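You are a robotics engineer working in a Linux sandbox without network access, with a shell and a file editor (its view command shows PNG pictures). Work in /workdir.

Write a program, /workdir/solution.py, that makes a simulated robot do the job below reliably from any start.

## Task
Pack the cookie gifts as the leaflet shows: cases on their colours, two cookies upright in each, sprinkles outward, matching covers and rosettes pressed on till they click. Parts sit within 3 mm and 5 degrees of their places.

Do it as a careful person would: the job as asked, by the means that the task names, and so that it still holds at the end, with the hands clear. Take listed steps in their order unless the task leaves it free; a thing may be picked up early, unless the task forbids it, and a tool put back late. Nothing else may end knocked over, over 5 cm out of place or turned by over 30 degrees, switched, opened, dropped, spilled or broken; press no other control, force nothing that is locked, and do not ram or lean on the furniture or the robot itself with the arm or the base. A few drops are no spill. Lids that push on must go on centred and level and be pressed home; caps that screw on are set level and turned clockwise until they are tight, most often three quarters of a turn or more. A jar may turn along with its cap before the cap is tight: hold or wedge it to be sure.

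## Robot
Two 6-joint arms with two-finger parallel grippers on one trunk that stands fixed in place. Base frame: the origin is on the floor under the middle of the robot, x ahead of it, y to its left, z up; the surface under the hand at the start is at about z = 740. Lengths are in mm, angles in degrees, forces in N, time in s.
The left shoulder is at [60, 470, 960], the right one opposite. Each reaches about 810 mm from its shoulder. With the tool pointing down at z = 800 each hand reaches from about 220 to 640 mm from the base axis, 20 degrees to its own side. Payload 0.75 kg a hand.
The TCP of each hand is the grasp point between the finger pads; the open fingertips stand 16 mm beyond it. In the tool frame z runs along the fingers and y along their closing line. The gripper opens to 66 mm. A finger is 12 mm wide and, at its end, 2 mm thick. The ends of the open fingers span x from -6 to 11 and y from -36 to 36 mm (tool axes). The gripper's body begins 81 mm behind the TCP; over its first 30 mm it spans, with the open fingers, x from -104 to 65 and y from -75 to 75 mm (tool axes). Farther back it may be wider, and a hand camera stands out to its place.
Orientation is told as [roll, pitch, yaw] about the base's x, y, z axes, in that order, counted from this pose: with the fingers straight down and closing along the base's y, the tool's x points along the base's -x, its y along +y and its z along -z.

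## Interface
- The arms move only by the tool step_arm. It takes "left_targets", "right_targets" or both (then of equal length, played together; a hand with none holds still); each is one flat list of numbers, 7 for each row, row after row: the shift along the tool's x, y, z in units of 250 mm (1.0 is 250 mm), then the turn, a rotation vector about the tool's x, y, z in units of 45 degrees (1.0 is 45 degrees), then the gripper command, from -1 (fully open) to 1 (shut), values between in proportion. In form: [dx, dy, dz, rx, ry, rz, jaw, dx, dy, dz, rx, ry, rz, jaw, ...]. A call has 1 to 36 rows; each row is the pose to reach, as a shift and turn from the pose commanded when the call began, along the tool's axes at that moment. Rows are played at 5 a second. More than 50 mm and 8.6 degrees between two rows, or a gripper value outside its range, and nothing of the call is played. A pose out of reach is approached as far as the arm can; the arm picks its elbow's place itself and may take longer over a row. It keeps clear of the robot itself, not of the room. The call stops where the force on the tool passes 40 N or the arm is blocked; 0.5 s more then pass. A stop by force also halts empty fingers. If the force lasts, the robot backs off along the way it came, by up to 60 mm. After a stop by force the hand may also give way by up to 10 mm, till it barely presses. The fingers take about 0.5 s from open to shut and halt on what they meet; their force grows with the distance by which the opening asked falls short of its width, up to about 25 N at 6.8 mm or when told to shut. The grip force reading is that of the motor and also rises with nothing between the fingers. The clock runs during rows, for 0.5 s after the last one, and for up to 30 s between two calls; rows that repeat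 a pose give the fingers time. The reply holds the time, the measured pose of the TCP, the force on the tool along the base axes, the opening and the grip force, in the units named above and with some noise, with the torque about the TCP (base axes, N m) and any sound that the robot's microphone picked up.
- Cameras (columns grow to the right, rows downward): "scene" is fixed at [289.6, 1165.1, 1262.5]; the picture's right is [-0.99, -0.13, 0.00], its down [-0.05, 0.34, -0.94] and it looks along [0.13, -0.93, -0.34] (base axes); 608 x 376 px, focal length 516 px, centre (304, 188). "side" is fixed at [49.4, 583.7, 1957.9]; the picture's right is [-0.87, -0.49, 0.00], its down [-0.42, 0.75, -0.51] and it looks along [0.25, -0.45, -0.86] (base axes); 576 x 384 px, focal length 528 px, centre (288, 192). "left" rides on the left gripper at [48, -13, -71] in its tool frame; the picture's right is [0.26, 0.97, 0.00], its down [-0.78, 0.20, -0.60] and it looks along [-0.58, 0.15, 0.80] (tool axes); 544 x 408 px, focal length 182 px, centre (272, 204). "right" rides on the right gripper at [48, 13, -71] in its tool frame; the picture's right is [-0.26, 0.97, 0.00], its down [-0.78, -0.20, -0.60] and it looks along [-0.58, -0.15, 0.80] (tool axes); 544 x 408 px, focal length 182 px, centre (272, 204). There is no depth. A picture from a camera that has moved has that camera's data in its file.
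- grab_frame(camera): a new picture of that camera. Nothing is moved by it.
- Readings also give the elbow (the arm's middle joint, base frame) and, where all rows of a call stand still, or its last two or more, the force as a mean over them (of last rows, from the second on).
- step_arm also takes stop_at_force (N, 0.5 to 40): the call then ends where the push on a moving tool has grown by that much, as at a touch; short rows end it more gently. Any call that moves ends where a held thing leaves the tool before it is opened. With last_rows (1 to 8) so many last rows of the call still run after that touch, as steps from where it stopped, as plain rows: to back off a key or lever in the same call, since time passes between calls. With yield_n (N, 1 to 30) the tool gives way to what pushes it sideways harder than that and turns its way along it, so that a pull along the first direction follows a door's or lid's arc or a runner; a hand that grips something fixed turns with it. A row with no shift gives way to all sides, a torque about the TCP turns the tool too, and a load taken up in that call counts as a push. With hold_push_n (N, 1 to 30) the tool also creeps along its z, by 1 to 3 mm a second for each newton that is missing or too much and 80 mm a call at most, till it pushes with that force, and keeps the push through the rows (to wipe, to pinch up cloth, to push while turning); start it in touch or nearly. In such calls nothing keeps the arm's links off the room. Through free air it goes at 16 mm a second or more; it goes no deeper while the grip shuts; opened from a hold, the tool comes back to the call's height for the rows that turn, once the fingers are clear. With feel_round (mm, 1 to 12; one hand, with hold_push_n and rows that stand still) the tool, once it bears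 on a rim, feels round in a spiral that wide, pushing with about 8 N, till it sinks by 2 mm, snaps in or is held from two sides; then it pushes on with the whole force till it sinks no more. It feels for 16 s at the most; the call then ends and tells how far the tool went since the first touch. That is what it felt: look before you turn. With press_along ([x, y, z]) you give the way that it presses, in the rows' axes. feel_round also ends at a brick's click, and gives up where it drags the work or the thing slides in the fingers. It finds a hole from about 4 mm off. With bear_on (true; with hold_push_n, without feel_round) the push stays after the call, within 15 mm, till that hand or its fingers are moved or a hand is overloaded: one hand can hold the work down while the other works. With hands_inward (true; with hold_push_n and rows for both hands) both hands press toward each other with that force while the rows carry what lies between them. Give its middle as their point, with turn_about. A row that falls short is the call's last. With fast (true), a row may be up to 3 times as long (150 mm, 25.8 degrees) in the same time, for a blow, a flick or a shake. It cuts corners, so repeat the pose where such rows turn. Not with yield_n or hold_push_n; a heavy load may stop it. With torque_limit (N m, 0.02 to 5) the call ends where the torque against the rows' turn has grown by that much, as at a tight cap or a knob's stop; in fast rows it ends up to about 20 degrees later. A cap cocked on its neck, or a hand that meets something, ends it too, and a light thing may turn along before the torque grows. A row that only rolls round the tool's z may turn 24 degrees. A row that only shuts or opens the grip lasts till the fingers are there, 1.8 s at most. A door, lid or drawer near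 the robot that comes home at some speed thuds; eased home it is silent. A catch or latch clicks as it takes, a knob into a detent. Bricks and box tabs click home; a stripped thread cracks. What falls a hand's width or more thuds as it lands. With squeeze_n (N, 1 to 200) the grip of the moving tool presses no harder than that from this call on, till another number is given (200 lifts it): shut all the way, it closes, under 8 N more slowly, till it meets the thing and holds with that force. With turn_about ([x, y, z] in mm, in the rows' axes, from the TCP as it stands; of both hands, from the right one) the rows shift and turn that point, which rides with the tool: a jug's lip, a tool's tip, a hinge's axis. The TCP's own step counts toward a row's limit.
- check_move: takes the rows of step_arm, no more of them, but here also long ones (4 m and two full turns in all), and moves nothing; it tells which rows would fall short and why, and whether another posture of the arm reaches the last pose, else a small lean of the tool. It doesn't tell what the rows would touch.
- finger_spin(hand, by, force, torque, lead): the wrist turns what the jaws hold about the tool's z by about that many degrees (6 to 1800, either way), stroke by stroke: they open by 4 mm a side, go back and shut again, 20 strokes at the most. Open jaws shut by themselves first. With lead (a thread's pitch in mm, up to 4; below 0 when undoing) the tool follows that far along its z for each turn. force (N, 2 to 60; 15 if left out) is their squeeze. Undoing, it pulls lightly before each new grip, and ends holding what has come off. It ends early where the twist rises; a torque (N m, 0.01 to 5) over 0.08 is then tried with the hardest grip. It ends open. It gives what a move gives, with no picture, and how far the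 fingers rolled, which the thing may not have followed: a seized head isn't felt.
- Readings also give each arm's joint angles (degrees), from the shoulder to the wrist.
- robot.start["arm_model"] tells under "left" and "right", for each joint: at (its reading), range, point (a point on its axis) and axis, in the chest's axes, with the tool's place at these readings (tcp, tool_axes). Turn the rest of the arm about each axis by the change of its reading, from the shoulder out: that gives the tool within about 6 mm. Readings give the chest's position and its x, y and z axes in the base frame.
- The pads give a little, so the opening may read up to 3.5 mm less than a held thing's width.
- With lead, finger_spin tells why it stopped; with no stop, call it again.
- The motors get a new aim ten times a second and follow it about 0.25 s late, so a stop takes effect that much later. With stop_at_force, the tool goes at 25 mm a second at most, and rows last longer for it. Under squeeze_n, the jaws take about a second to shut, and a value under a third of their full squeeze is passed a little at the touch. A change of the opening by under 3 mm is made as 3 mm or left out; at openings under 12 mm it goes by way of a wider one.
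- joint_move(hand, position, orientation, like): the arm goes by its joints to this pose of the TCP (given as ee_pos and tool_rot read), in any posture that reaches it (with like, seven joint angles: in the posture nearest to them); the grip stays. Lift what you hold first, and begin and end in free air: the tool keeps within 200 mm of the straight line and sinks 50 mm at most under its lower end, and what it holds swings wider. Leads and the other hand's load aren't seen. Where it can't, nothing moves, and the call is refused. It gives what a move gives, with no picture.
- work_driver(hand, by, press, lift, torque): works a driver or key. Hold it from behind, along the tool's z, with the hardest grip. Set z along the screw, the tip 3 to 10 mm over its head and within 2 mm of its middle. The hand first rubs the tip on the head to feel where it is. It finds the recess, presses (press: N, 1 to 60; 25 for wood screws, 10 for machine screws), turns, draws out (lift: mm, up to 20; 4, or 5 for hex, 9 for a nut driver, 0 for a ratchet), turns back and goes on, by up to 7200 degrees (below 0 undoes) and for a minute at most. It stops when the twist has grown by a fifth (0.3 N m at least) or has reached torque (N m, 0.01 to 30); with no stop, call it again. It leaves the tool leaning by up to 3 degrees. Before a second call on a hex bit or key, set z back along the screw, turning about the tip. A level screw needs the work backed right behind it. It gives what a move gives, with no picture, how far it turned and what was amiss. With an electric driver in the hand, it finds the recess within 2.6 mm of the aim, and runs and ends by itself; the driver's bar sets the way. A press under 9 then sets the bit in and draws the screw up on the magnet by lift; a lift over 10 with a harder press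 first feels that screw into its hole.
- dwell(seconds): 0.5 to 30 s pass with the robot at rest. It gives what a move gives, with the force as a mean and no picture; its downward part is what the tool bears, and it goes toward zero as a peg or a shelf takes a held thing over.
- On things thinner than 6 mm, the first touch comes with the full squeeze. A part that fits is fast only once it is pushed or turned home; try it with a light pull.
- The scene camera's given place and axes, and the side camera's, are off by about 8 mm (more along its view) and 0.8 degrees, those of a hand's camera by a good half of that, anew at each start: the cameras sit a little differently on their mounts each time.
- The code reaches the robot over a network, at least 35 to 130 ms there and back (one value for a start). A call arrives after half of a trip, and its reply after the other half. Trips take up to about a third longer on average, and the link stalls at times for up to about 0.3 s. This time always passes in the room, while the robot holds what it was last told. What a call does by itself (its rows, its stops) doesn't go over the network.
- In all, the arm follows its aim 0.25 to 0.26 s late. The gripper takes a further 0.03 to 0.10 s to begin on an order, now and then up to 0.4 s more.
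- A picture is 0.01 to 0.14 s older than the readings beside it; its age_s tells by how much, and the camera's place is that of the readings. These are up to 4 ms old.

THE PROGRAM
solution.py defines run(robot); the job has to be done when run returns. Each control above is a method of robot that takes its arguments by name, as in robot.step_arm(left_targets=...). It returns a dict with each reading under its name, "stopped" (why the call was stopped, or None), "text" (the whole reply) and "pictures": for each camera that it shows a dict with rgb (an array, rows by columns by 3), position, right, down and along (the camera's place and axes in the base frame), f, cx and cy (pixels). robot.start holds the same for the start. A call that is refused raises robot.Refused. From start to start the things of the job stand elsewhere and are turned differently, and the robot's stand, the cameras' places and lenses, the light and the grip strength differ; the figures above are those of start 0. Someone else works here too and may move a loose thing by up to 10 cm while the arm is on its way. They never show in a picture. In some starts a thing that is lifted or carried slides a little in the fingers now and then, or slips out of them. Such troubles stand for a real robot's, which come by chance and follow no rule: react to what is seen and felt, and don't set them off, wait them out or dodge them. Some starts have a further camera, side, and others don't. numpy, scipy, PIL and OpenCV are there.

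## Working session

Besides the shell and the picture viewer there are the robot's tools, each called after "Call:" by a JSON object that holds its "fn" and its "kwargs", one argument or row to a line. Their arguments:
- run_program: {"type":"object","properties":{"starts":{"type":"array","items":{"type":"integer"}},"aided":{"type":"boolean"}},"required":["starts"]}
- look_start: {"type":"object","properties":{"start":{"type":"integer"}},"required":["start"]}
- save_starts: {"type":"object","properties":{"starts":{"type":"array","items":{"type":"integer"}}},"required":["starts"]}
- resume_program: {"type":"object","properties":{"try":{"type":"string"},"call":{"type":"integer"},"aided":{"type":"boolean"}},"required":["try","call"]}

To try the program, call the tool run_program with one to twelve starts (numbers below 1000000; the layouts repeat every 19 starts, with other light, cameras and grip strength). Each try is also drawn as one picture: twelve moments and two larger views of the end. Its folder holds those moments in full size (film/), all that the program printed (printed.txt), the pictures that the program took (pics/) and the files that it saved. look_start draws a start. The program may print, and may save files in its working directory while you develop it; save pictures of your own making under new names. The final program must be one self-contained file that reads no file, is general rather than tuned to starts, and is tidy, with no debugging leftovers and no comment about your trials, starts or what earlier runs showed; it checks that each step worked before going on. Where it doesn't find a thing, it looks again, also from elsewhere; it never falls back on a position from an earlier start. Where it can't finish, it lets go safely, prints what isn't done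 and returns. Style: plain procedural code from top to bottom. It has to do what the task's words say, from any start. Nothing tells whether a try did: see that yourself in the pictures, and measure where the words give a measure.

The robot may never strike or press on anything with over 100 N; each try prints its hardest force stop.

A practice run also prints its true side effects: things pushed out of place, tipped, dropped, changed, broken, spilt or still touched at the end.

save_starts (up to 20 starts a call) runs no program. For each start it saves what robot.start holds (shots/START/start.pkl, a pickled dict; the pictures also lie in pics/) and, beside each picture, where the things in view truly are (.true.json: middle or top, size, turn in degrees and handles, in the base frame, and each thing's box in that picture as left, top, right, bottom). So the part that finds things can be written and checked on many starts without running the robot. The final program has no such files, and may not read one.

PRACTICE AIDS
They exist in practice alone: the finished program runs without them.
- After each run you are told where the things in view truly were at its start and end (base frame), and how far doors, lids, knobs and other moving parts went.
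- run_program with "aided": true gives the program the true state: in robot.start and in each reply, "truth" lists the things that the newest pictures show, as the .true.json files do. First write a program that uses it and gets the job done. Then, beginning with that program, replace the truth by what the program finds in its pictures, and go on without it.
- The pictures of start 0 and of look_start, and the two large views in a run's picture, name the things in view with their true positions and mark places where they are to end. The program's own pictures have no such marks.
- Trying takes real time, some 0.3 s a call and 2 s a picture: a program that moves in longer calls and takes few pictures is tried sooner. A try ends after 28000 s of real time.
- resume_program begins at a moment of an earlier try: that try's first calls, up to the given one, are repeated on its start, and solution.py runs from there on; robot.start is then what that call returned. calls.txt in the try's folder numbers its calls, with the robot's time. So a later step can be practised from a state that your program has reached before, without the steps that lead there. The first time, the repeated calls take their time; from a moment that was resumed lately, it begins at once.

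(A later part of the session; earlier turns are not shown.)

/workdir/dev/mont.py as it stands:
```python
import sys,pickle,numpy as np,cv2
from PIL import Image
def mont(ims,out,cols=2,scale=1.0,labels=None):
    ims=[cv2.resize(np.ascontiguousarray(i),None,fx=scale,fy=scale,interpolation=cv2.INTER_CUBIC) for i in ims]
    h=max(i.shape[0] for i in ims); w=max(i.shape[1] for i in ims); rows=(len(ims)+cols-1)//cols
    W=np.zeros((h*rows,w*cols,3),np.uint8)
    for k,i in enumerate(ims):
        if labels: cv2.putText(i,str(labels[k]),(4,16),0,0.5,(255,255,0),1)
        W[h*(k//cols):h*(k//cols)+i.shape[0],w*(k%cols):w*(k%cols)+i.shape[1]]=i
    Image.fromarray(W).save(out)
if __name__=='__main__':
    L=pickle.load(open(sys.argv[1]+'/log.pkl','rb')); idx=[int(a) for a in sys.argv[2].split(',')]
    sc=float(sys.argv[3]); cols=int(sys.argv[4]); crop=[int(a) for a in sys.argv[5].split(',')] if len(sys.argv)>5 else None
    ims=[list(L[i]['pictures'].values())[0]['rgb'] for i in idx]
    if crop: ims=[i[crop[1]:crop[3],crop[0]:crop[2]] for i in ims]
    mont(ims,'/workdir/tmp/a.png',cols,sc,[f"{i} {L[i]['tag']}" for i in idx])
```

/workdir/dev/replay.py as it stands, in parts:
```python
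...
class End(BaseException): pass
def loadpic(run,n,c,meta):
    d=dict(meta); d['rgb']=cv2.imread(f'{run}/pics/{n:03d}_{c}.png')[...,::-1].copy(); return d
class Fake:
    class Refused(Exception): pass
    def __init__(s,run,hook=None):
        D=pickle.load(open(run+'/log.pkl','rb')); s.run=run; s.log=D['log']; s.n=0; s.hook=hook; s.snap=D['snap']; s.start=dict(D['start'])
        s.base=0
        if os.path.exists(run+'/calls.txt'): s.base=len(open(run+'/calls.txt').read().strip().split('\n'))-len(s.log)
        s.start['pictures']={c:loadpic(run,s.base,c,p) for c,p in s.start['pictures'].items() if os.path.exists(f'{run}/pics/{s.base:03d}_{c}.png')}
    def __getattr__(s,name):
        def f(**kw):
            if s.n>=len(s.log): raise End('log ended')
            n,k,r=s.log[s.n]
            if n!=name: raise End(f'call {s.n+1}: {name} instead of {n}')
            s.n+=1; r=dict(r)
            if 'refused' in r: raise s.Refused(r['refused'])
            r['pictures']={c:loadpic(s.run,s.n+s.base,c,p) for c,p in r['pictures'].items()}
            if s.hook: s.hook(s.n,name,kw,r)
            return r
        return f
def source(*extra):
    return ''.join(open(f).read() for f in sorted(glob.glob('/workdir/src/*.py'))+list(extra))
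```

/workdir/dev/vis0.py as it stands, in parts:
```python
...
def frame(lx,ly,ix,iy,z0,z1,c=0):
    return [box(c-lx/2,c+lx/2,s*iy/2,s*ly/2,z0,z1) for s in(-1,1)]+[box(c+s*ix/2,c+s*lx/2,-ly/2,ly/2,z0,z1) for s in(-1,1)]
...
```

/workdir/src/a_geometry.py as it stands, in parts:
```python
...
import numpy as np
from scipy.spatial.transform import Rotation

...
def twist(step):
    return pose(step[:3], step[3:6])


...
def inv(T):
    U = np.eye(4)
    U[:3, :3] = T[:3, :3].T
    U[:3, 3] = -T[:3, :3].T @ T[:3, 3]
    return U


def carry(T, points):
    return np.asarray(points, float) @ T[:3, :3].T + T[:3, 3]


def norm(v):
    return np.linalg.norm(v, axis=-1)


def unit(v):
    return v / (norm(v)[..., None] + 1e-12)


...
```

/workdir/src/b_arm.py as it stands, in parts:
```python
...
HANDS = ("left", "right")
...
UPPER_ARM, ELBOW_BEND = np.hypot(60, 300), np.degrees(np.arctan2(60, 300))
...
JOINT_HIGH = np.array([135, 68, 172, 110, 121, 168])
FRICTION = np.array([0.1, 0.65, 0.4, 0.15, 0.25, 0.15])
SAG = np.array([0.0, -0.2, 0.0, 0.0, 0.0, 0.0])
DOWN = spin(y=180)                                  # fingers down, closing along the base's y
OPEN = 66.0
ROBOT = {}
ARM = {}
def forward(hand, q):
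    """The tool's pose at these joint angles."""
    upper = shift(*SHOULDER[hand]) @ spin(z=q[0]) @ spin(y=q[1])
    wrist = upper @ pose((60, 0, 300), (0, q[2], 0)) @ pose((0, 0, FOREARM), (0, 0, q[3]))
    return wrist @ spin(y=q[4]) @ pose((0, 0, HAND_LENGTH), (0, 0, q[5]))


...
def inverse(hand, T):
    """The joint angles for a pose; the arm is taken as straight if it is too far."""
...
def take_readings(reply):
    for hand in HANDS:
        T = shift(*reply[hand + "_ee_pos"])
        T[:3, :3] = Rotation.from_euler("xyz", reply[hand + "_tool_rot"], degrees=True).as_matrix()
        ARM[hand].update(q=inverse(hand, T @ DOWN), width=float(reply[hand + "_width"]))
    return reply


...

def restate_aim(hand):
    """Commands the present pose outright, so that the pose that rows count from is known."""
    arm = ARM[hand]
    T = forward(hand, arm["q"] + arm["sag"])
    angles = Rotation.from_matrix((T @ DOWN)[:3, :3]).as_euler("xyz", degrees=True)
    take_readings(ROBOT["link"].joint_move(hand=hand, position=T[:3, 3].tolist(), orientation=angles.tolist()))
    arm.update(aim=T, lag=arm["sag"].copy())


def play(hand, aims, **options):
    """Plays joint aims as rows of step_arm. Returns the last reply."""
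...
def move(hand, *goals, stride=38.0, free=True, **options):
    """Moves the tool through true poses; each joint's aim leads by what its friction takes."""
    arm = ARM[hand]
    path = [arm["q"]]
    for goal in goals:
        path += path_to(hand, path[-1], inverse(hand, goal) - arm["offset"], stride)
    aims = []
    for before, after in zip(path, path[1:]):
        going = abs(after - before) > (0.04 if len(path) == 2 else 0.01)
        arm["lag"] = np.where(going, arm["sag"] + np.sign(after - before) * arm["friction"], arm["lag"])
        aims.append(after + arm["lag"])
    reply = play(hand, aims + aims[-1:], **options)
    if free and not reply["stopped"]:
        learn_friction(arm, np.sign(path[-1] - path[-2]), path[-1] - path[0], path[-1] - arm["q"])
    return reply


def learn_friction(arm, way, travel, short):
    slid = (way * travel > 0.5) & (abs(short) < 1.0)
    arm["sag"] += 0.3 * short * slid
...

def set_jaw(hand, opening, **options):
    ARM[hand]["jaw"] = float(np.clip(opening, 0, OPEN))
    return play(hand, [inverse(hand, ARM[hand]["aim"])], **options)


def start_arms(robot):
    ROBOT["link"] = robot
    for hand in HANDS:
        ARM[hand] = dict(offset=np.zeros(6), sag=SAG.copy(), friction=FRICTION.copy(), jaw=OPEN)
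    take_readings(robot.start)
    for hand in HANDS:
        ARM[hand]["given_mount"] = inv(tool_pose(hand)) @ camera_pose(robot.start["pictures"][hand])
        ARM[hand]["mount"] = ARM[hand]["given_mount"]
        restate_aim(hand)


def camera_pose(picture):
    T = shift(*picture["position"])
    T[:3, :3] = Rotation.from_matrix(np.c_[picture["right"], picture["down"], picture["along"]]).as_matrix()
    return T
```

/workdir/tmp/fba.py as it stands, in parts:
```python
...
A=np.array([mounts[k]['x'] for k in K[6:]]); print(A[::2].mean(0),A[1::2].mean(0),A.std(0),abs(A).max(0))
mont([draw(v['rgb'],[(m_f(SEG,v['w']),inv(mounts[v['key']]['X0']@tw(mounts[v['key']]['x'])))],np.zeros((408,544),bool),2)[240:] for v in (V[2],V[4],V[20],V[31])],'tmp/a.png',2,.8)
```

```bash
cd /workdir; python - <<'E'
import re
s=open('src/b_arm.py').read()
s=s.replace('''FRICTION = np.array([0.1, 0.65, 0.4, 0.15, 0.25, 0.15])
SAG = np.array([0.0, -0.2, 0.0, 0.0, 0.0, 0.0])
''','')
s=s.replace('''def restate_aim(hand):''','''def joint_lag(hand, q):
    """By how much an aim has to lead each joint: for its load, and for its friction."""
    upper, fore = np.sin(np.radians([q[1] + ELBOW_BEND, q[1] + q[2]]))
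    out = np.sin(np.radians(q[1] + q[2] + q[4]))
    load = upper + 0.8 * fore + 0.15 * out
    sag = np.array([0.0, -0.85 * load, -0.43 * fore, 0.0, 0.45 * out, 0.0])
    return sag + ARM[hand]["sag"], np.array([0.12, 0.06 + 0.54 * abs(load), 0.37, 0.07, 0.17, 0.13])


def restate_aim(hand):''')
s=s.replace('''T = forward(hand, arm["q"] + arm["sag"])''','''T = forward(hand, arm["q"] + joint_lag(hand, arm["q"])[0])''')
s=s.replace('''arm.update(aim=T, lag=arm["sag"].copy())''','''arm.update(aim=T, way=np.zeros(6))''')
a=s.index('    aims = []\n'); b=s.index('def set_jaw')
s=s[:a]+'''    aims = []
    for before, after in zip(path, path[1:]):
        arm["way"] = np.where(abs(after - before) > 0.05, np.sign(after - before), arm["way"])
        sag, friction = joint_lag(hand, after)
        aims.append(after + sag + arm["way"] * friction)
    reply = play(hand, aims + aims[-1:], **options)
    if free and not reply["stopped"]:
        short = path[-1] - arm["q"]
        arm["sag"] += 0.12 * short * (arm["way"] * (path[-1] - path[0]) > 0.5) * (abs(short) < 1.0)
    return reply


'''+s[b:]
s=s.replace('sag=SAG.copy(), friction=FRICTION.copy(), ','sag=np.zeros(6), ')
open('src/b_arm.py','w').write(s)
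import glob,cv2,sys
sys.path.insert(0,'dev'); from mont import mont
f=sorted(glob.glob('runs/006_start4/pics/*_left.png'))[1:]+sorted(glob.glob('runs/006_start4/pics/*_right.png'))[1:3]
mont([cv2.imread(x)[...,::-1] for x in f],'tmp/a.png',3,0.9,[x[-12:] for x in f])
E
```

```text
(no output)
```

View /workdir/tmp/a.png

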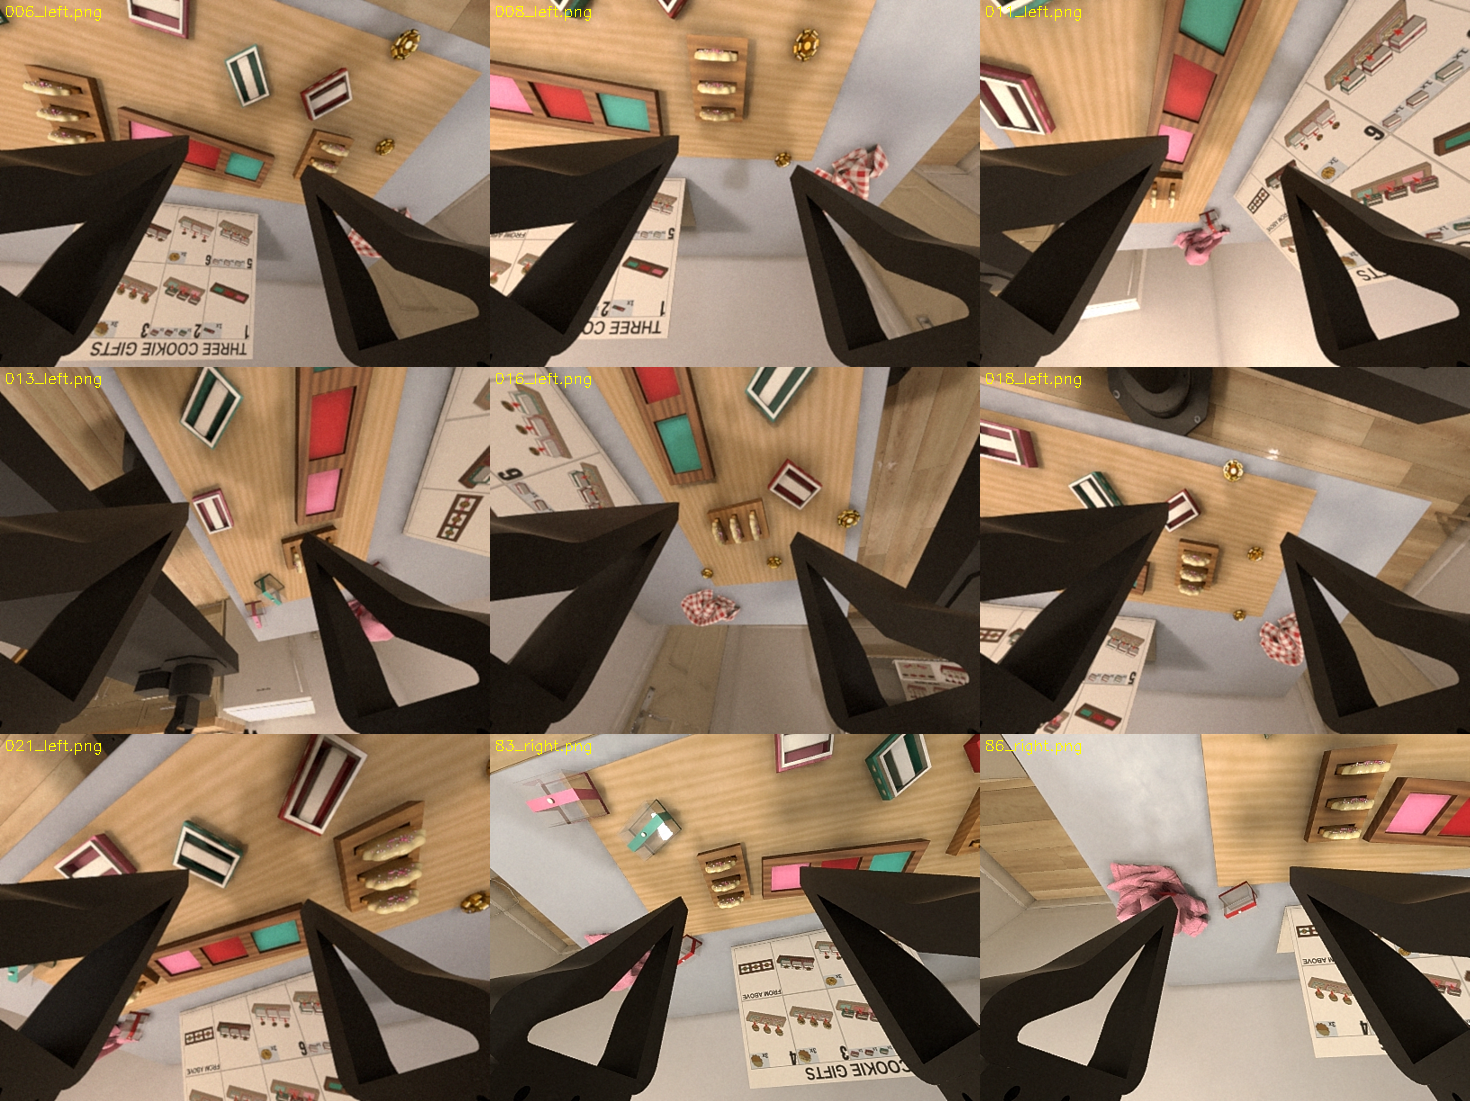

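```bash
cd /workdir; python dev/mont.py runs/002_start0 10,20,22,25,28,30,35,37 0.75 4 >/dev/null; python - <<'E'
import pickle,sys,cv2
sys.path.insert(0,'dev'); from mont import mont
L=pickle.load(open('runs/002_start0/log.pkl','rb'))
g=lambda i:list(L[i]['pictures'].values())[0]['rgb']
mont([g(i)[:300,60:484] for i in (12,22,25,30,35,37)],'tmp/a.png',3,1.2)
E
```

```text
(no output)
```

View /workdir/tmp/a.png

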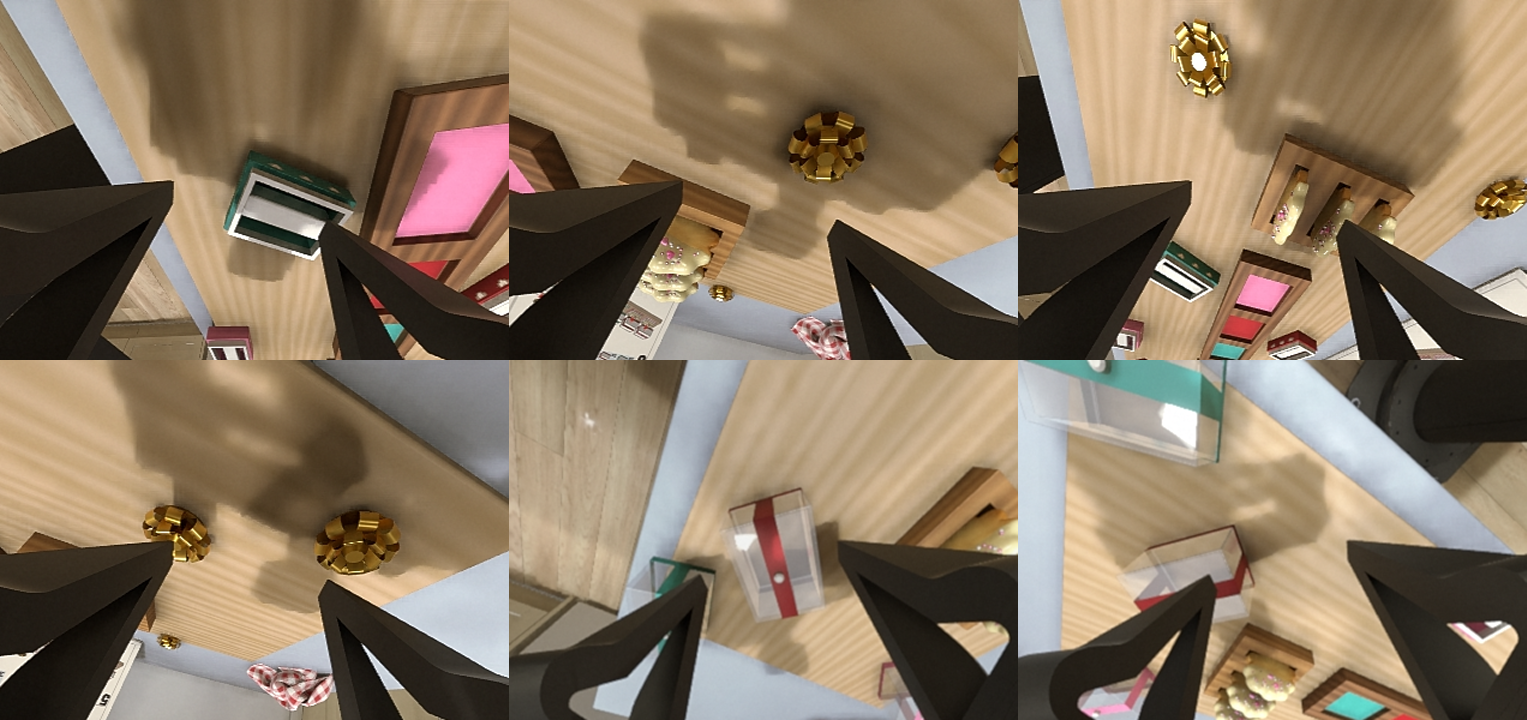

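```bash
cd /workdir; sed -i 's/^from scipy.spatial.transform import Rotation/from scipy.spatial import ConvexHull\nfrom scipy.spatial.transform import Rotation/' src/a_geometry.py
cat > src/c_shapes.py <<'E'


# ---------------------------------------------------------------- what the things look like
# A shape has edge points, convex solids that hide what is behind them, and coloured patches
# on its top. Its origin is the middle of its underside, and x is its long axis.

COLOURS = ("pink", "red", "teal")
TABLE_Z, BOARD_Z = 740.0, 748.0
BOARD_SIZE = (340.0, 920.0)
POCKET_X = {"pink": -92.0, "red": 0.0, "teal": 92.0}
POCKET_FLOOR, STAND_TOP = 11.0, 20.0
CASE_LEDGE, CASE_TOP, SLOT_Y, SLOT_FLOOR = 17.0, 24.2, 13.5, 3.0
COVER_TOP = 47.5
COOKIE_RADIUS, RACK_PITCH, RACK_COOKIE_Z = 27.0, 36.0, 32.0

# How red, green and blue rise across an edge toward its inner side; "any" takes every change.
CONTRAST = {"white": (0, .5, .5), "dark": (-.33, -.33, -.33), "wood": (.8, 0, -.8), "teal": (-1, .6, .4),
            "red": (1, -1, 0), "pink": (.2, -1, .8), "gold": (.5, 0, -1), "any": (0, 0, 0)}


def line(a, b, inward, contrast, spacing=3.5):
    a, b = np.array(a, float), np.array(b, float)
    count = max(2, round(norm(b - a) / spacing))
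    return [np.r_[a + (b - a) * (k + 0.7) / (count + 0.4), unit(b - a), inward, CONTRAST[contrast]]
            for k in range(count)]


def rectangle(length, width, z, contrast, inward=1, x=0.0, y=0.0, spacing=3.5):
    a, b, edges = length / 2, width / 2, []
    for s in (-1, 1):
        edges += line((x - a, y + s * b, z), (x + a, y + s * b, z), (0, -s * inward, 0), contrast, spacing)
        edges += line((x + s * a, y - b, z), (x + s * a, y + b, z), (-s * inward, 0, 0), contrast, spacing)
    return edges


def circle(radius, z, contrast, count):
    rays = [np.array([np.cos(a), np.sin(a), 0]) for a in np.arange(count) * 2 * np.pi / count]
    return [np.r_[radius * r + (0, 0, z), -r[1], r[0], 0, -r, CONTRAST[contrast]] for r in rays]


def box(length, width, bottom, top, x=0.0, y=0.0):
    return np.array(list(itertools.product((x - length / 2, x + length / 2), (y - width / 2, y + width / 2),
                                           (bottom, top))))


def walls(outer, inner, bottom, top, x=0.0):
    thick, middle = np.subtract(outer, inner) / 2, np.add(outer, inner) / 4
    return ([box(outer[0], thick[1], bottom, top, x, s * middle[1]) for s in (-1, 1)]
            + [box(thick[0], outer[1], bottom, top, x + s * middle[0]) for s in (-1, 1)])


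def patches(colour, z, xs, ys):
    return [(colour, z, x, y) for x in xs for y in ys]


def shape(edges, solids=(), marks=(), period=180):
    edges = np.array(edges)
    planes = [np.resize(np.unique(ConvexHull(s).equations.round(6), axis=0), (12, 4)) for s in solids]
    return dict(points=edges[:, :3], along=edges[:, 3:6], inward=edges[:, 6:9], contrast=edges[:, 9:],
                solids=np.reshape(planes, (-1, 12, 4)), patches=marks, period=period)


def board_shape():
    return shape(rectangle(*BOARD_SIZE, 0, "wood", spacing=10), [box(*BOARD_SIZE, -8, 0)])


def stand_shape():
    edges = rectangle(290, 84, STAND_TOP, "any", spacing=6) + rectangle(290, 84, 0, "dark", spacing=6)
    solids, marks = [box(290, 84, 0, POCKET_FLOOR)], []
    for colour, x in POCKET_X.items():
        edges += rectangle(73.2, 53.2, STAND_TOP, "any", x=x, spacing=4.5)
        edges += rectangle(73.2, 53.2, POCKET_FLOOR, colour, x=x, spacing=4.5)
        solids += walls((106, 84), (73.2, 53.2), 0, STAND_TOP, x)
        marks += patches(colour, 14, (x - 30, x, x + 30), (-20, 0, 20))
        marks += patches("wood", STAND_TOP, (x - 43, x, x + 43), (-33, 33))
    return shape(edges, solids, marks, 360)


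def case_shape(colour):
    body, lip, hollow = (70.6, 50.7), (65, 45), (58, 38)
    edges = rectangle(*lip, CASE_TOP, "white") + rectangle(*hollow, CASE_TOP, "white", -1)
    edges += rectangle(*lip, CASE_LEDGE, "white", spacing=5)
    edges += rectangle(*body, CASE_LEDGE, "any", spacing=5) + rectangle(*body, 0, "any", spacing=5)
    for s in (-1, 1):
        edges += line((-27, 8 * s, 19.8), (27, 8 * s, 19.8), (0, -s, 0), "white")
        for t in (-1, 1):
            corner = (s * body[0] / 2, t * body[1] / 2)
            edges += line((*corner, 0), (*corner, CASE_LEDGE), (-s, -t, 0), "any", 5)
    solids = walls(body, hollow, 0, CASE_LEDGE) + walls(lip, hollow, 0, CASE_TOP)
    solids += [box(58, 16, 0, 19.8), box(58, 38, 0, SLOT_FLOOR)]
    xs = (-24, -12, 0, 12, 24)
    marks = patches("white", 20, xs, (-4, 4)) + patches("white", 24, xs, (-21, 21))
    marks += patches("white", 24, (-31, 31), (-14, 0, 14)) + patches(colour, 20, xs, (-13.5, 13.5))
    marks += patches(colour, 17, xs, (-24.5, 24.5)) + patches(colour, 17, (-34.5, 34.5), (-14, 0, 14))
    return shape(edges, solids, marks)


def cover_shape(colour):
    a, b, rim = 35.5, 25.6, 8.6
    edges = circle(3, COVER_TOP + 4.5, "white", 10)
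    for s in (-1, 1):
        edges += line((-a, 6 * s, COVER_TOP), (a, 6 * s, COVER_TOP), (0, -s, 0), colour)
        edges += line((s * a, -6, COVER_TOP), (s * a, 6, COVER_TOP), (-s, 0, 0), "any", 2)
        for z, up in ((0, 1), (rim, -1)):
            edges += line((-a, s * b, z), (a, s * b, z), (0, 0, up), colour, 4.5)
        for t in (-1, 1):
            edges += line((s * a, 6 * t, rim), (s * a, 6 * t, COVER_TOP), (0, -t, 0), colour)
            for z, up in ((0, 1), (rim, -1)):
                edges += line((s * a, 7 * t, z), (s * a, b * t, z), (0, 0, up), colour)
    xs = (-31, -22, -13, 13, 22, 31)
    marks = patches(colour, 46, xs, (-3, 0, 3)) + patches("not " + colour, 46, xs, (-12, 12))
    marks += patches("white", 50, (0,), (-1, 0, 1))
    return shape(edges, [box(2 * a, 2 * b, 0, COVER_TOP)], marks)


def rack_shape():
    edges = rectangle(80, 110, 20, "any", spacing=5) + rectangle(80, 110, 0, "dark", spacing=5)
    marks = []
    for y in (-RACK_PITCH, 0, RACK_PITCH):
        edges += rectangle(56, 10, 20, "dark", y=y)
        marks += patches("icing", 50, (-16, -8, 0, 8, 16), (y,))
        marks += patches("wood", 20, (-35, 35), (y - 12, y + 12))
    return shape(edges, [box(80, 110, 0, 20)], marks)


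FINGER_EDGES = (((8.39, 0.21, 16.39), (2.96, 0.08, 16.15), (0, 0, -1)),
                ((-2.87, 0.48, 12.15), (-21.48, 5.62, -39.94), (1, 0, 0)),
                ((9.16, 4.53, 11.36), (16.2, 19.17, -22.88), (-1, 0, 0)),
                ((8.27, 0.71, -21.99), (9.45, 6.65, -40.72), (1, 0, 0)),
                ((1.77, 6.15, -55.92), (12.71, 7.67, -55.52), (0, 0, -1)),
                ((-18.6, 7.77, -59.09), (-18.65, 7.8, -63.67), (1, 0, 0)))
FINGER_HULL = np.array([(-3, -0.7, 17.5), (9.5, -0.7, 17.5), (-3, 3.5, 17.5), (9.5, 3.5, 17.5),
                        (-33, 6, -66), (22, 6, -66), (-33, 42, -66), (28, 42, -66)])


def fingers_shape(width):
    """Both fingers at this opening, in the tool's frame."""
    edges, solids = [], []
    for s in (-1, 1):
        flip, half = np.array([1, s, 1]), np.array([0, width / 2, 0])
        for a, b, inward in FINGER_EDGES:
            edges += line((a + half) * flip, (b + half) * flip, inward, "dark", 1.2)
        solids.append((FINGER_HULL + half) * flip)
    return shape(edges), shape(edges, solids)["solids"]
E
cat > src/d_vision.py <<'E'


# ---------------------------------------------------------------- fitting shapes to pictures

BOARD_COLOUR = np.array([200.0, 165.0, 120.0])


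def look(hand):
    """A new view from this hand's camera."""
    arm = ARM[hand]
    picture = ROBOT["link"].grab_frame(camera=hand)["pictures"][hand]
    return dict(hand=hand, q=inverse(hand, camera_pose(picture) @ inv(arm["given_mount"])),
                image=np.asarray(picture["rgb"], np.float32) * arm["gain"].astype(np.float32),
                focal=picture["f"], centre=np.array([picture["cx"], picture["cy"]]) - 0.5,
                fingers=fingers_shape(arm["width"]))


def view_tool(view):
    return forward(view["hand"], view["q"] + ARM[view["hand"]]["offset"])


def view_camera(view):
    return view_tool(view) @ ARM[view["hand"]]["mount"]


def project(view, points):
    return points[..., :2] / np.maximum(points[..., 2:], 1e-3) * view["focal"] + view["centre"]


def in_picture(view, points, margin=3):
    pixels = project(view, points)
    size = np.array(view["image"].shape[1::-1])
    return (points[..., 2] > 15) & np.all((pixels > margin) & (pixels < size - 1 - margin), -1)


def hidden(points, solids):
    """Which points (camera frame) lie behind one of the solids (planes in the camera frame)."""
    slope = (points @ solids[..., :3].reshape(-1, 3).T).reshape(len(points), *solids.shape[:2])
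    reach = -(solids[..., 3] + 0.1) / np.where(abs(slope) < 1e-9, 1e-9, slope)
    enter = np.where(slope < 0, reach, 0).max(2, initial=0)
    leave = np.where(slope < 0, 1, reach).min(2, initial=1)
    return (enter < leave).any(1)


def blockers(view, things):
    """The solids of the fingers and of these things, in the view's camera frame."""
    camera = view_camera(view)
    return np.concatenate([view["fingers"][1] @ ARM[view["hand"]]["mount"]]
                          + [t["shape"]["solids"] @ inv(t["pose"]) @ camera for t in things])


def finger_mask(view):
    if "mask" not in view:
        height, width = view["image"].shape[:2]
        grid = np.stack(np.meshgrid(np.arange(1.5, width, 4), np.arange(1.5, height, 4)), -1)
        rays = np.c_[(grid.reshape(-1, 2) - view["centre"]) / view["focal"], np.ones(grid.size // 2)]
        mask = hidden(rays * 500, blockers(view, [])).reshape(grid.shape[:2])
        view["mask"] = cv2.resize(mask.astype(np.float32), (width, height))
    return view["mask"]


def sample(image, pixels):
    pixels = pixels.astype(np.float32)
    return cv2.remap(image, pixels[..., 0], pixels[..., 1], cv2.INTER_LINEAR, borderMode=cv2.BORDER_REPLICATE)


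def outline(view, form, seen, solids):
    """The visible edge points of a shape at a pose in the camera frame: numbers, pixels, normals."""
    points = carry(seen, form["points"])
    ids = np.flatnonzero(in_picture(view, points))
    ids = ids[~hidden(points[ids], np.concatenate([solids, form["solids"] @ inv(seen)]))]
    pixels = project(view, points[ids])
    along, inward = (project(view, points[ids] + 0.1 * form[key][ids] @ seen[:3, :3].T) - pixels
                     for key in ("along", "inward"))
    normals = unit(along[:, ::-1] * (-1, 1))
    return ids, pixels, normals * np.where(np.sum(inward * normals, 1) < 0, -1, 1)[:, None]


def find_edges(view, contrast, pixels, normals, radius):
    """How far along each normal the best matching edge lies; NaN where there is none."""
    step = max(0.5, radius / 16)
    count = int(round(radius / step)) + 2
    offsets = np.arange(-count, count + 1) * step
    spots = pixels[:, None] + offsets[:, None] * normals[:, None]
    across = normals[:, None, ::-1] * (-1, 1) * max(1, step)
    values = sum(sample(view["image"], spots + k * across) for k in (-1, 0, 1)) / 3
    change = values[:, 4:] - values[:, :-4]
    strength = np.where(contrast.any(1)[:, None], np.sum(change * contrast[:, None], 2), 0.58 * norm(change))
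    strength /= values.mean((1, 2))[:, None] + 25
    if radius > 12 and view.get("masked", True):
        covered = sample(finger_mask(view), spots)
        strength *= (covered[:, 4:] + covered[:, :-4]) < 0.01
    low, mid, high, offsets = strength[:, :-2], strength[:, 1:-1], strength[:, 2:], offsets[3:-3]
    peaks = np.where((mid > low) & (mid >= high) & (mid > 0.06), np.minimum(mid, 0.35), 0)
    best = np.arange(len(pixels)), np.argmax(peaks * np.exp(-0.85 * (offsets / radius) ** 2), 1)
    between = (low[best] - high[best]) / np.minimum(low[best] - 2 * mid[best] + high[best], -1e-9)
    return np.where(peaks[best] > 0, offsets[best[1]] + 0.5 * step * between, np.nan)


def match(view, form, seen, solids, radius):
    """Edge offsets of a shape (pixels), and how they change with a twist of the shape."""
    ids, pixels, normals = outline(view, form, seen, solids)
    if not len(ids):
        return np.zeros(0), np.zeros((0, 6))
    points = carry(seen, form["points"][ids])
    pull = np.c_[normals, -np.sum(normals * points[:, :2], 1) / points[:, 2]] * view["focal"] / points[:, 2:]
    pull = pull @ seen[:3, :3]
    return (find_edges(view, form["contrast"][ids], pixels, normals, radius),
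            np.c_[pull, np.radians(np.cross(form["points"][ids], pull))])


def adjust(sightings, poses_of, spread, radii, x=None):
    """Fits the unknowns x (expected 0, give or take spread) to the edges in the pictures.

    sightings lists (view, shape, hiding solids); poses_of(x) gives each shape's pose in its camera's
    frame. Returns x, its covariance, and for each sighting how many edge points fit and are in view.
    """
    x = np.zeros(len(spread)) if x is None else x.copy()
    prior = np.diag(1 / np.square(spread))
    for radius in radii:
        poses = np.array(poses_of(x))
        steps = np.array([np.linalg.inv(poses) @ poses_of(x + 0.01 * e) for e in np.eye(len(x))])
        chain = np.concatenate([steps[..., :3, 3], np.degrees(steps[..., [2, 0, 1], [1, 2, 0]])], -1) / 0.01
        found = [match(view, form, seen, solids, radius) for (view, form, solids), seen in zip(sightings, poses)]
        offsets = np.concatenate([f[0] for f in found])
        slopes = np.concatenate([f[1] @ chain[:, k].T for k, f in enumerate(found)])
        good, step = ~np.isnan(offsets), np.zeros(len(x))
        for scale in radius * np.array([0.6, 0.4, 0.25, 0.18]):
            rest = offsets[good] - slopes[good] @ step
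            weighed = slopes[good].T / (1 + (rest / scale) ** 2) ** 2 / (2.5 * scale) ** 2
            information = weighed @ slopes[good] + prior
            step = np.linalg.solve(information, weighed @ offsets[good] - prior @ x)
        x += step
    fits = [(np.sum(abs(f[0] - f[1] @ chain[:, k].T @ step) < 1.0), len(f[0])) for k, f in enumerate(found)]
    return x, np.linalg.inv(information), np.array(fits)


# ---------------------------------------------------------------- calibration

def calibrate_mount(hand, view):
    """Finds the camera's true place on the hand from the outline of the fingers."""
    form, given = view["fingers"][0], ARM[hand]["given_mount"]
    spread = np.array([3, 3, 6, 0.35, 0.35, 0.35])
    sighting, results = [(dict(view, masked=False), form, np.zeros((0, 12, 4)))], []
    for start in itertools.product((-4, 0, 4), (-4, 0, 4), (-7, 0, 7), (0,), (0,), (0,)):
        x, _, fits = adjust(sighting, lambda x: [inv(given @ twist(x))], spread, (24, 12, 6, 3, 2.5),
                            np.array(start, float))
        results.append((fits[0, 0], list(x)))
    ARM[hand]["mount"] = given @ twist(max(results)[1])
    return max(results)
E
sed -i 's/sag=np.zeros(6), jaw=OPEN)/sag=np.zeros(6), gain=np.ones(3), jaw=OPEN)/' src/b_arm.py
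cat >> dev/replay.py <<'E'
from PIL import Image
sys.path.insert(0,'/workdir/dev'); from mont import mont
def views_of(run):
    F=Fake(run); start_arms(F); V=[]
    while F.n<len(F.log):
        n,k,r=F.log[F.n]
        if n=='grab_frame': V.append(look(k['camera'])); V[-1]['n']=F.n
        else:
            F.n+=1
            if 'left_width' in r: take_readings(r)
    return F,V
def overlay(view,items,sc=2,mask=False,col=(0,0,255)):
    im=cv2.resize(np.clip(view['image'],0,255).astype(np.uint8),None,fx=sc,fy=sc,interpolation=cv2.INTER_CUBIC)
    if mask: m=cv2.resize(finger_mask(view),None,fx=sc,fy=sc)>.5; im[m,1]=im[m,1]//2+60
    for form,seen,solids in items:
        for u in outline(view,form,seen,solids)[1]: cv2.circle(im,tuple(int(v) for v in np.round((u+.5)*sc*4-2)),4,col,-1,cv2.LINE_AA,2)
    return im
def truth_of(st):
    o={}
    for f in glob.glob(f'/workdir/shots/{st%19}/pics/*.true.json'):
        for t in json.load(open(f))['things']: o[(t['name'],tuple(t['centre']))]=t
    return list(o.values())
E
cat > tmp/t1.py <<'E'
exec(open('/workdir/dev/replay.py').read()); exec(source()); import time
ims=[]
for st in range(10):
    F,V=views_of(f'runs/006_start{st}')
    for h in HANDS:
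        o=[]
        for v in [v for v in V if v['hand']==h][:2]:
            t=time.time(); n,x=calibrate_mount(h,v); o.append(f'{n} {np.array(x)}')
        print(st,h,*o,'%.1f'%(time.time()-t))
        if st in(2,4): ims.append(overlay(v,[(v['fingers'][0],inv(ARM[h]['mount']),np.zeros((0,12,4)))],1.4,True,(255,0,0)))
mont(ims,'tmp/a.png',2)
E
python tmp/t1.py | sed 's/  */ /g'
```

```text
[ WARN:0@0.386] global loadsave.cpp:275 findDecoder imread_('runs/006_start0/pics/005_left.png'): can't open/read file: check file path/integrity
Traceback (most recent call last):
  File "/workdir/tmp/t1.py", line 4, in <module>
    F,V=views_of(f'runs/006_start{st}')
        ~~~~~~~~^^^^^^^^^^^^^^^^^^^^^^^
  File "<string>", line 32, in views_of
  File "<string>", line 394, in look
  File "<string>", line 20, in f
  File "<string>", line 5, in loadpic
TypeError: 'NoneType' object is not subscriptable
```

View /workdir/tmp/a.png

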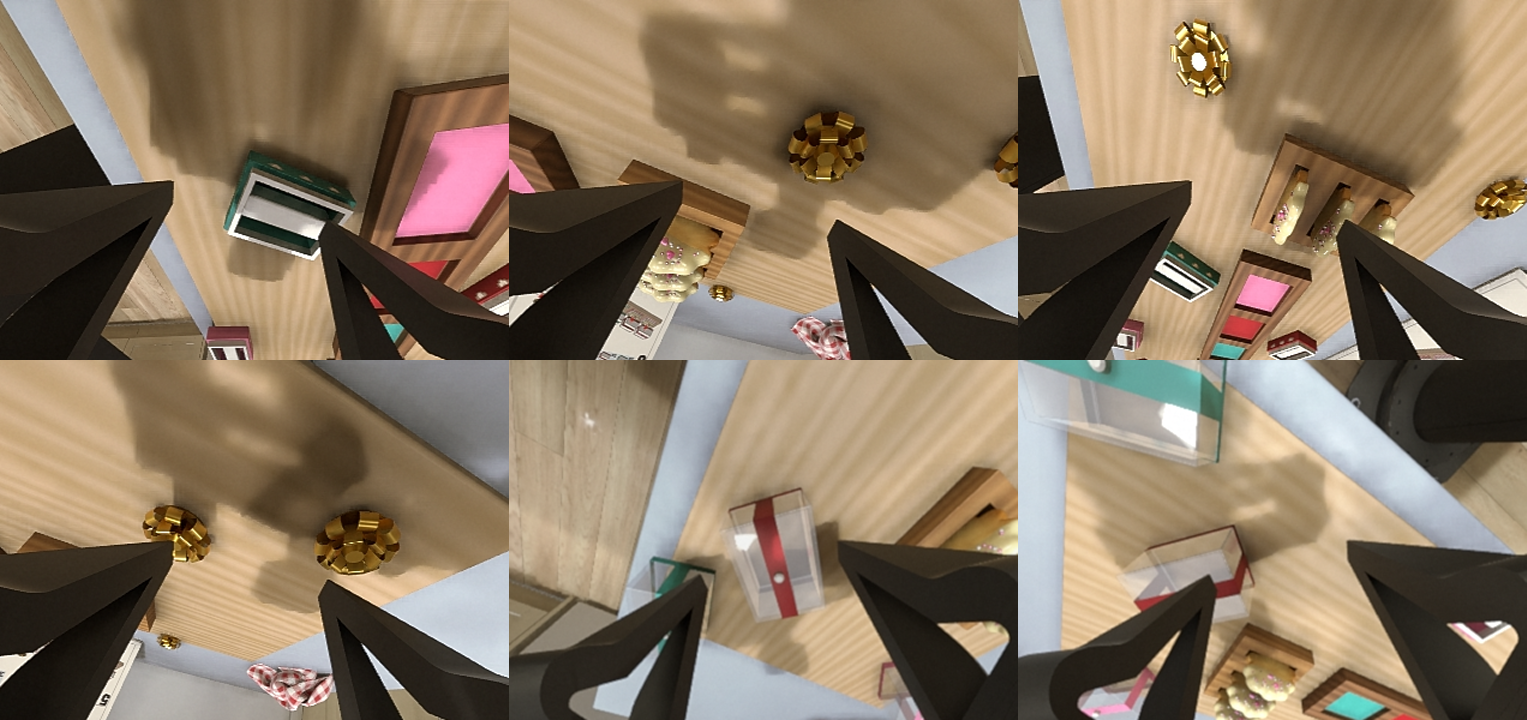

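```bash
cd /workdir; ls runs/006_start0/pics | grep png | tr '\n' ' '; head -12 runs/006_start0/calls.txt | tr '\n' ';'; python - <<'E'
s=open('/workdir/dev/replay.py').read()
a=s.index('def loadpic'); b=s.index('class Fake')
s=s[:a]+'''_IDX={}
def loadpic(run,n,c,meta):
    if run not in _IDX: _IDX[run]=[(f,json.load(open(f))) for f in sorted(glob.glob(run+'/pics/*.json'),key=lambda f:int(os.path.basename(f).split('_')[0])) if 'true' not in f]
    f=[f for f,j in _IDX[run] if f.endswith(c+'.json') and np.allclose(j['position'],meta['position'],atol=.06) and abs(j.get('age_s',0)-meta.get('age_s',0))<6e-4]
    d=dict(meta); d['file']=f[0][:-5]+'.png'; d['rgb']=cv2.imread(d['file'])[...,::-1].copy(); return d
'''+s[b:]
s=s.replace("""for c,p in s.start['pictures'].items() if os.path.exists(f'{run}/pics/{s.base:03d}_{c}.png')}""","""for c,p in s.start['pictures'].items() if c in('left','right') and not s.base}""")
open('/workdir/dev/replay.py','w').write(s)
E
python tmp/t1.py | sed 's/  */ /g'
```

```text
000_left.png 000_right.png 000_scene.png 000_side.png 006_left.png 008_left.png 011_left.png 013_left.png 016_left.png 018_left.png 021_left.png 080_right.png 083_right.png 085_right.png 087_right.png 090_right.png 092_right.png 094_right.png 1 0.8 s joint_move;2 1.6 s joint_move;3 3.7 s step_arm;4 5.3 s step_arm;5 5.4 s grab_frame;6 7.8 s step_arm;7 7.8 s grab_frame;8 11.4 s step_arm;9 11.5 s grab_frame;10 13.7 s step_arm;11 13.7 s grab_frame;12 21.1 s step_arm;0 left 199 [ 2.62 -0.65 2.7 -0.19 0.19 -0.16] 200 [ 2.65 -0.67 2.68 -0.22 0.16 -0.17] 0.2
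0 right 195 [-3.03 3.57 -7.04 -0.05 -0.22 -0.09] 202 [-3.1 3.57 -7.02 -0.07 -0.21 -0.13] 0.2
1 left 196 [-0.13 2.21 6.25 -0.34 0.19 0.18] 191 [-0.08 2.25 6.23 -0.32 0.16 0.17] 0.2
1 right 205 [-0.38 1.02 -9.84 -0.22 0.25 -0.03] 209 [-0.41 0.94 -9.74 -0.26 0.25 -0.09] 0.1
2 left 201 [ 3.42 0.58 1.92 0.17 0.1 -0.23] 204 [ 3.42 0.59 1.93 0.17 0.11 -0.22] 0.2
2 right 200 [-3.01 -1.98 1.29 0.17 -0.15 -0.07] 202 [-3.09 -1.96 1.3 0.17 -0.1 -0.1 ] 0.2
3 left 208 [-2.37 2.91 0.32 0.03 0.19 0.25] 207 [-2.38 2.89 0.34 0.03 0.19 0.26] 0.2
3 right 198 [ 1.73 -5.36 1.39 0.17 0.2 0.28] 205 [ 1.66 -5.3 1.42 0.21 0.23 0.27] 0.2
4 left 192 [-0.28 -0.51 5.48 0.03 0.01 0.07] 194 [-0.31 -0.54 5.49 0.01 0.03 0.06] 0.2
4 right 202 [-3.69 0.65 5.55 -0.1 -0.35 -0.12] 200 [-3.59 0.61 5.58 -0.13 -0.42 -0.13] 0.2
5 left 196 [ 2.45 -4.44 0.57 0.16 0.28 -0.31] 202 [ 2.35 -4.52 0.64 0.1 0.35 -0.31] 0.2
5 right 201 [-1.29 -3.91 -4.89 -0.02 0.06 -0.43] 204 [-1.32 -3.96 -4.84 -0.04 0.05 -0.48] 0.2
6 left 189 [-3.44 4.26 7.7 -0.32 0.16 -0.19] 191 [-3.44 4.24 7.71 -0.34 0.17 -0.18] 0.2
6 right 184 [ 4.66 4.4 11.29 -0.28 0.12 0.17] 191 [ 4.56 4.37 11.26 -0.32 0.18 0.17] 0.2
7 left 203 [ 1.91 3.5 2.5 -0.19 -0.07 0.12] 206 [ 1.98 3.46 2.51 -0.22 -0.11 0.14] 0.2
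7 right 207 [-3.17 1.7 2.2 -0.42 -0.04 -0.47] 210 [-3.1 1.62 2.21 -0.47 -0.09 -0.48] 0.2
8 left 201 [ 4.34 0.83 -5.49 0.1 0.05 -0.35] 206 [ 4.37 0.81 -5.46 0.09 0.03 -0.36] 0.2
8 right 207 [-1.12 -2.71 -4.67 0.07 0.09 0.14] 209 [-1.12 -2.73 -4.65 0.06 0.08 0.13] 0.2
9 left 198 [-2.56 3.92 -1.27 -0.2 -0.03 -0.37] 204 [-2.65 3.89 -1.25 -0.24 0.01 -0.4 ] 0.2
9 right 195 [-0.61 -1.62 7.17 -0.25 0.02 -0.11] 191 [-0.66 -1.6 7.14 -0.26 0.06 -0.11] 0.2
```

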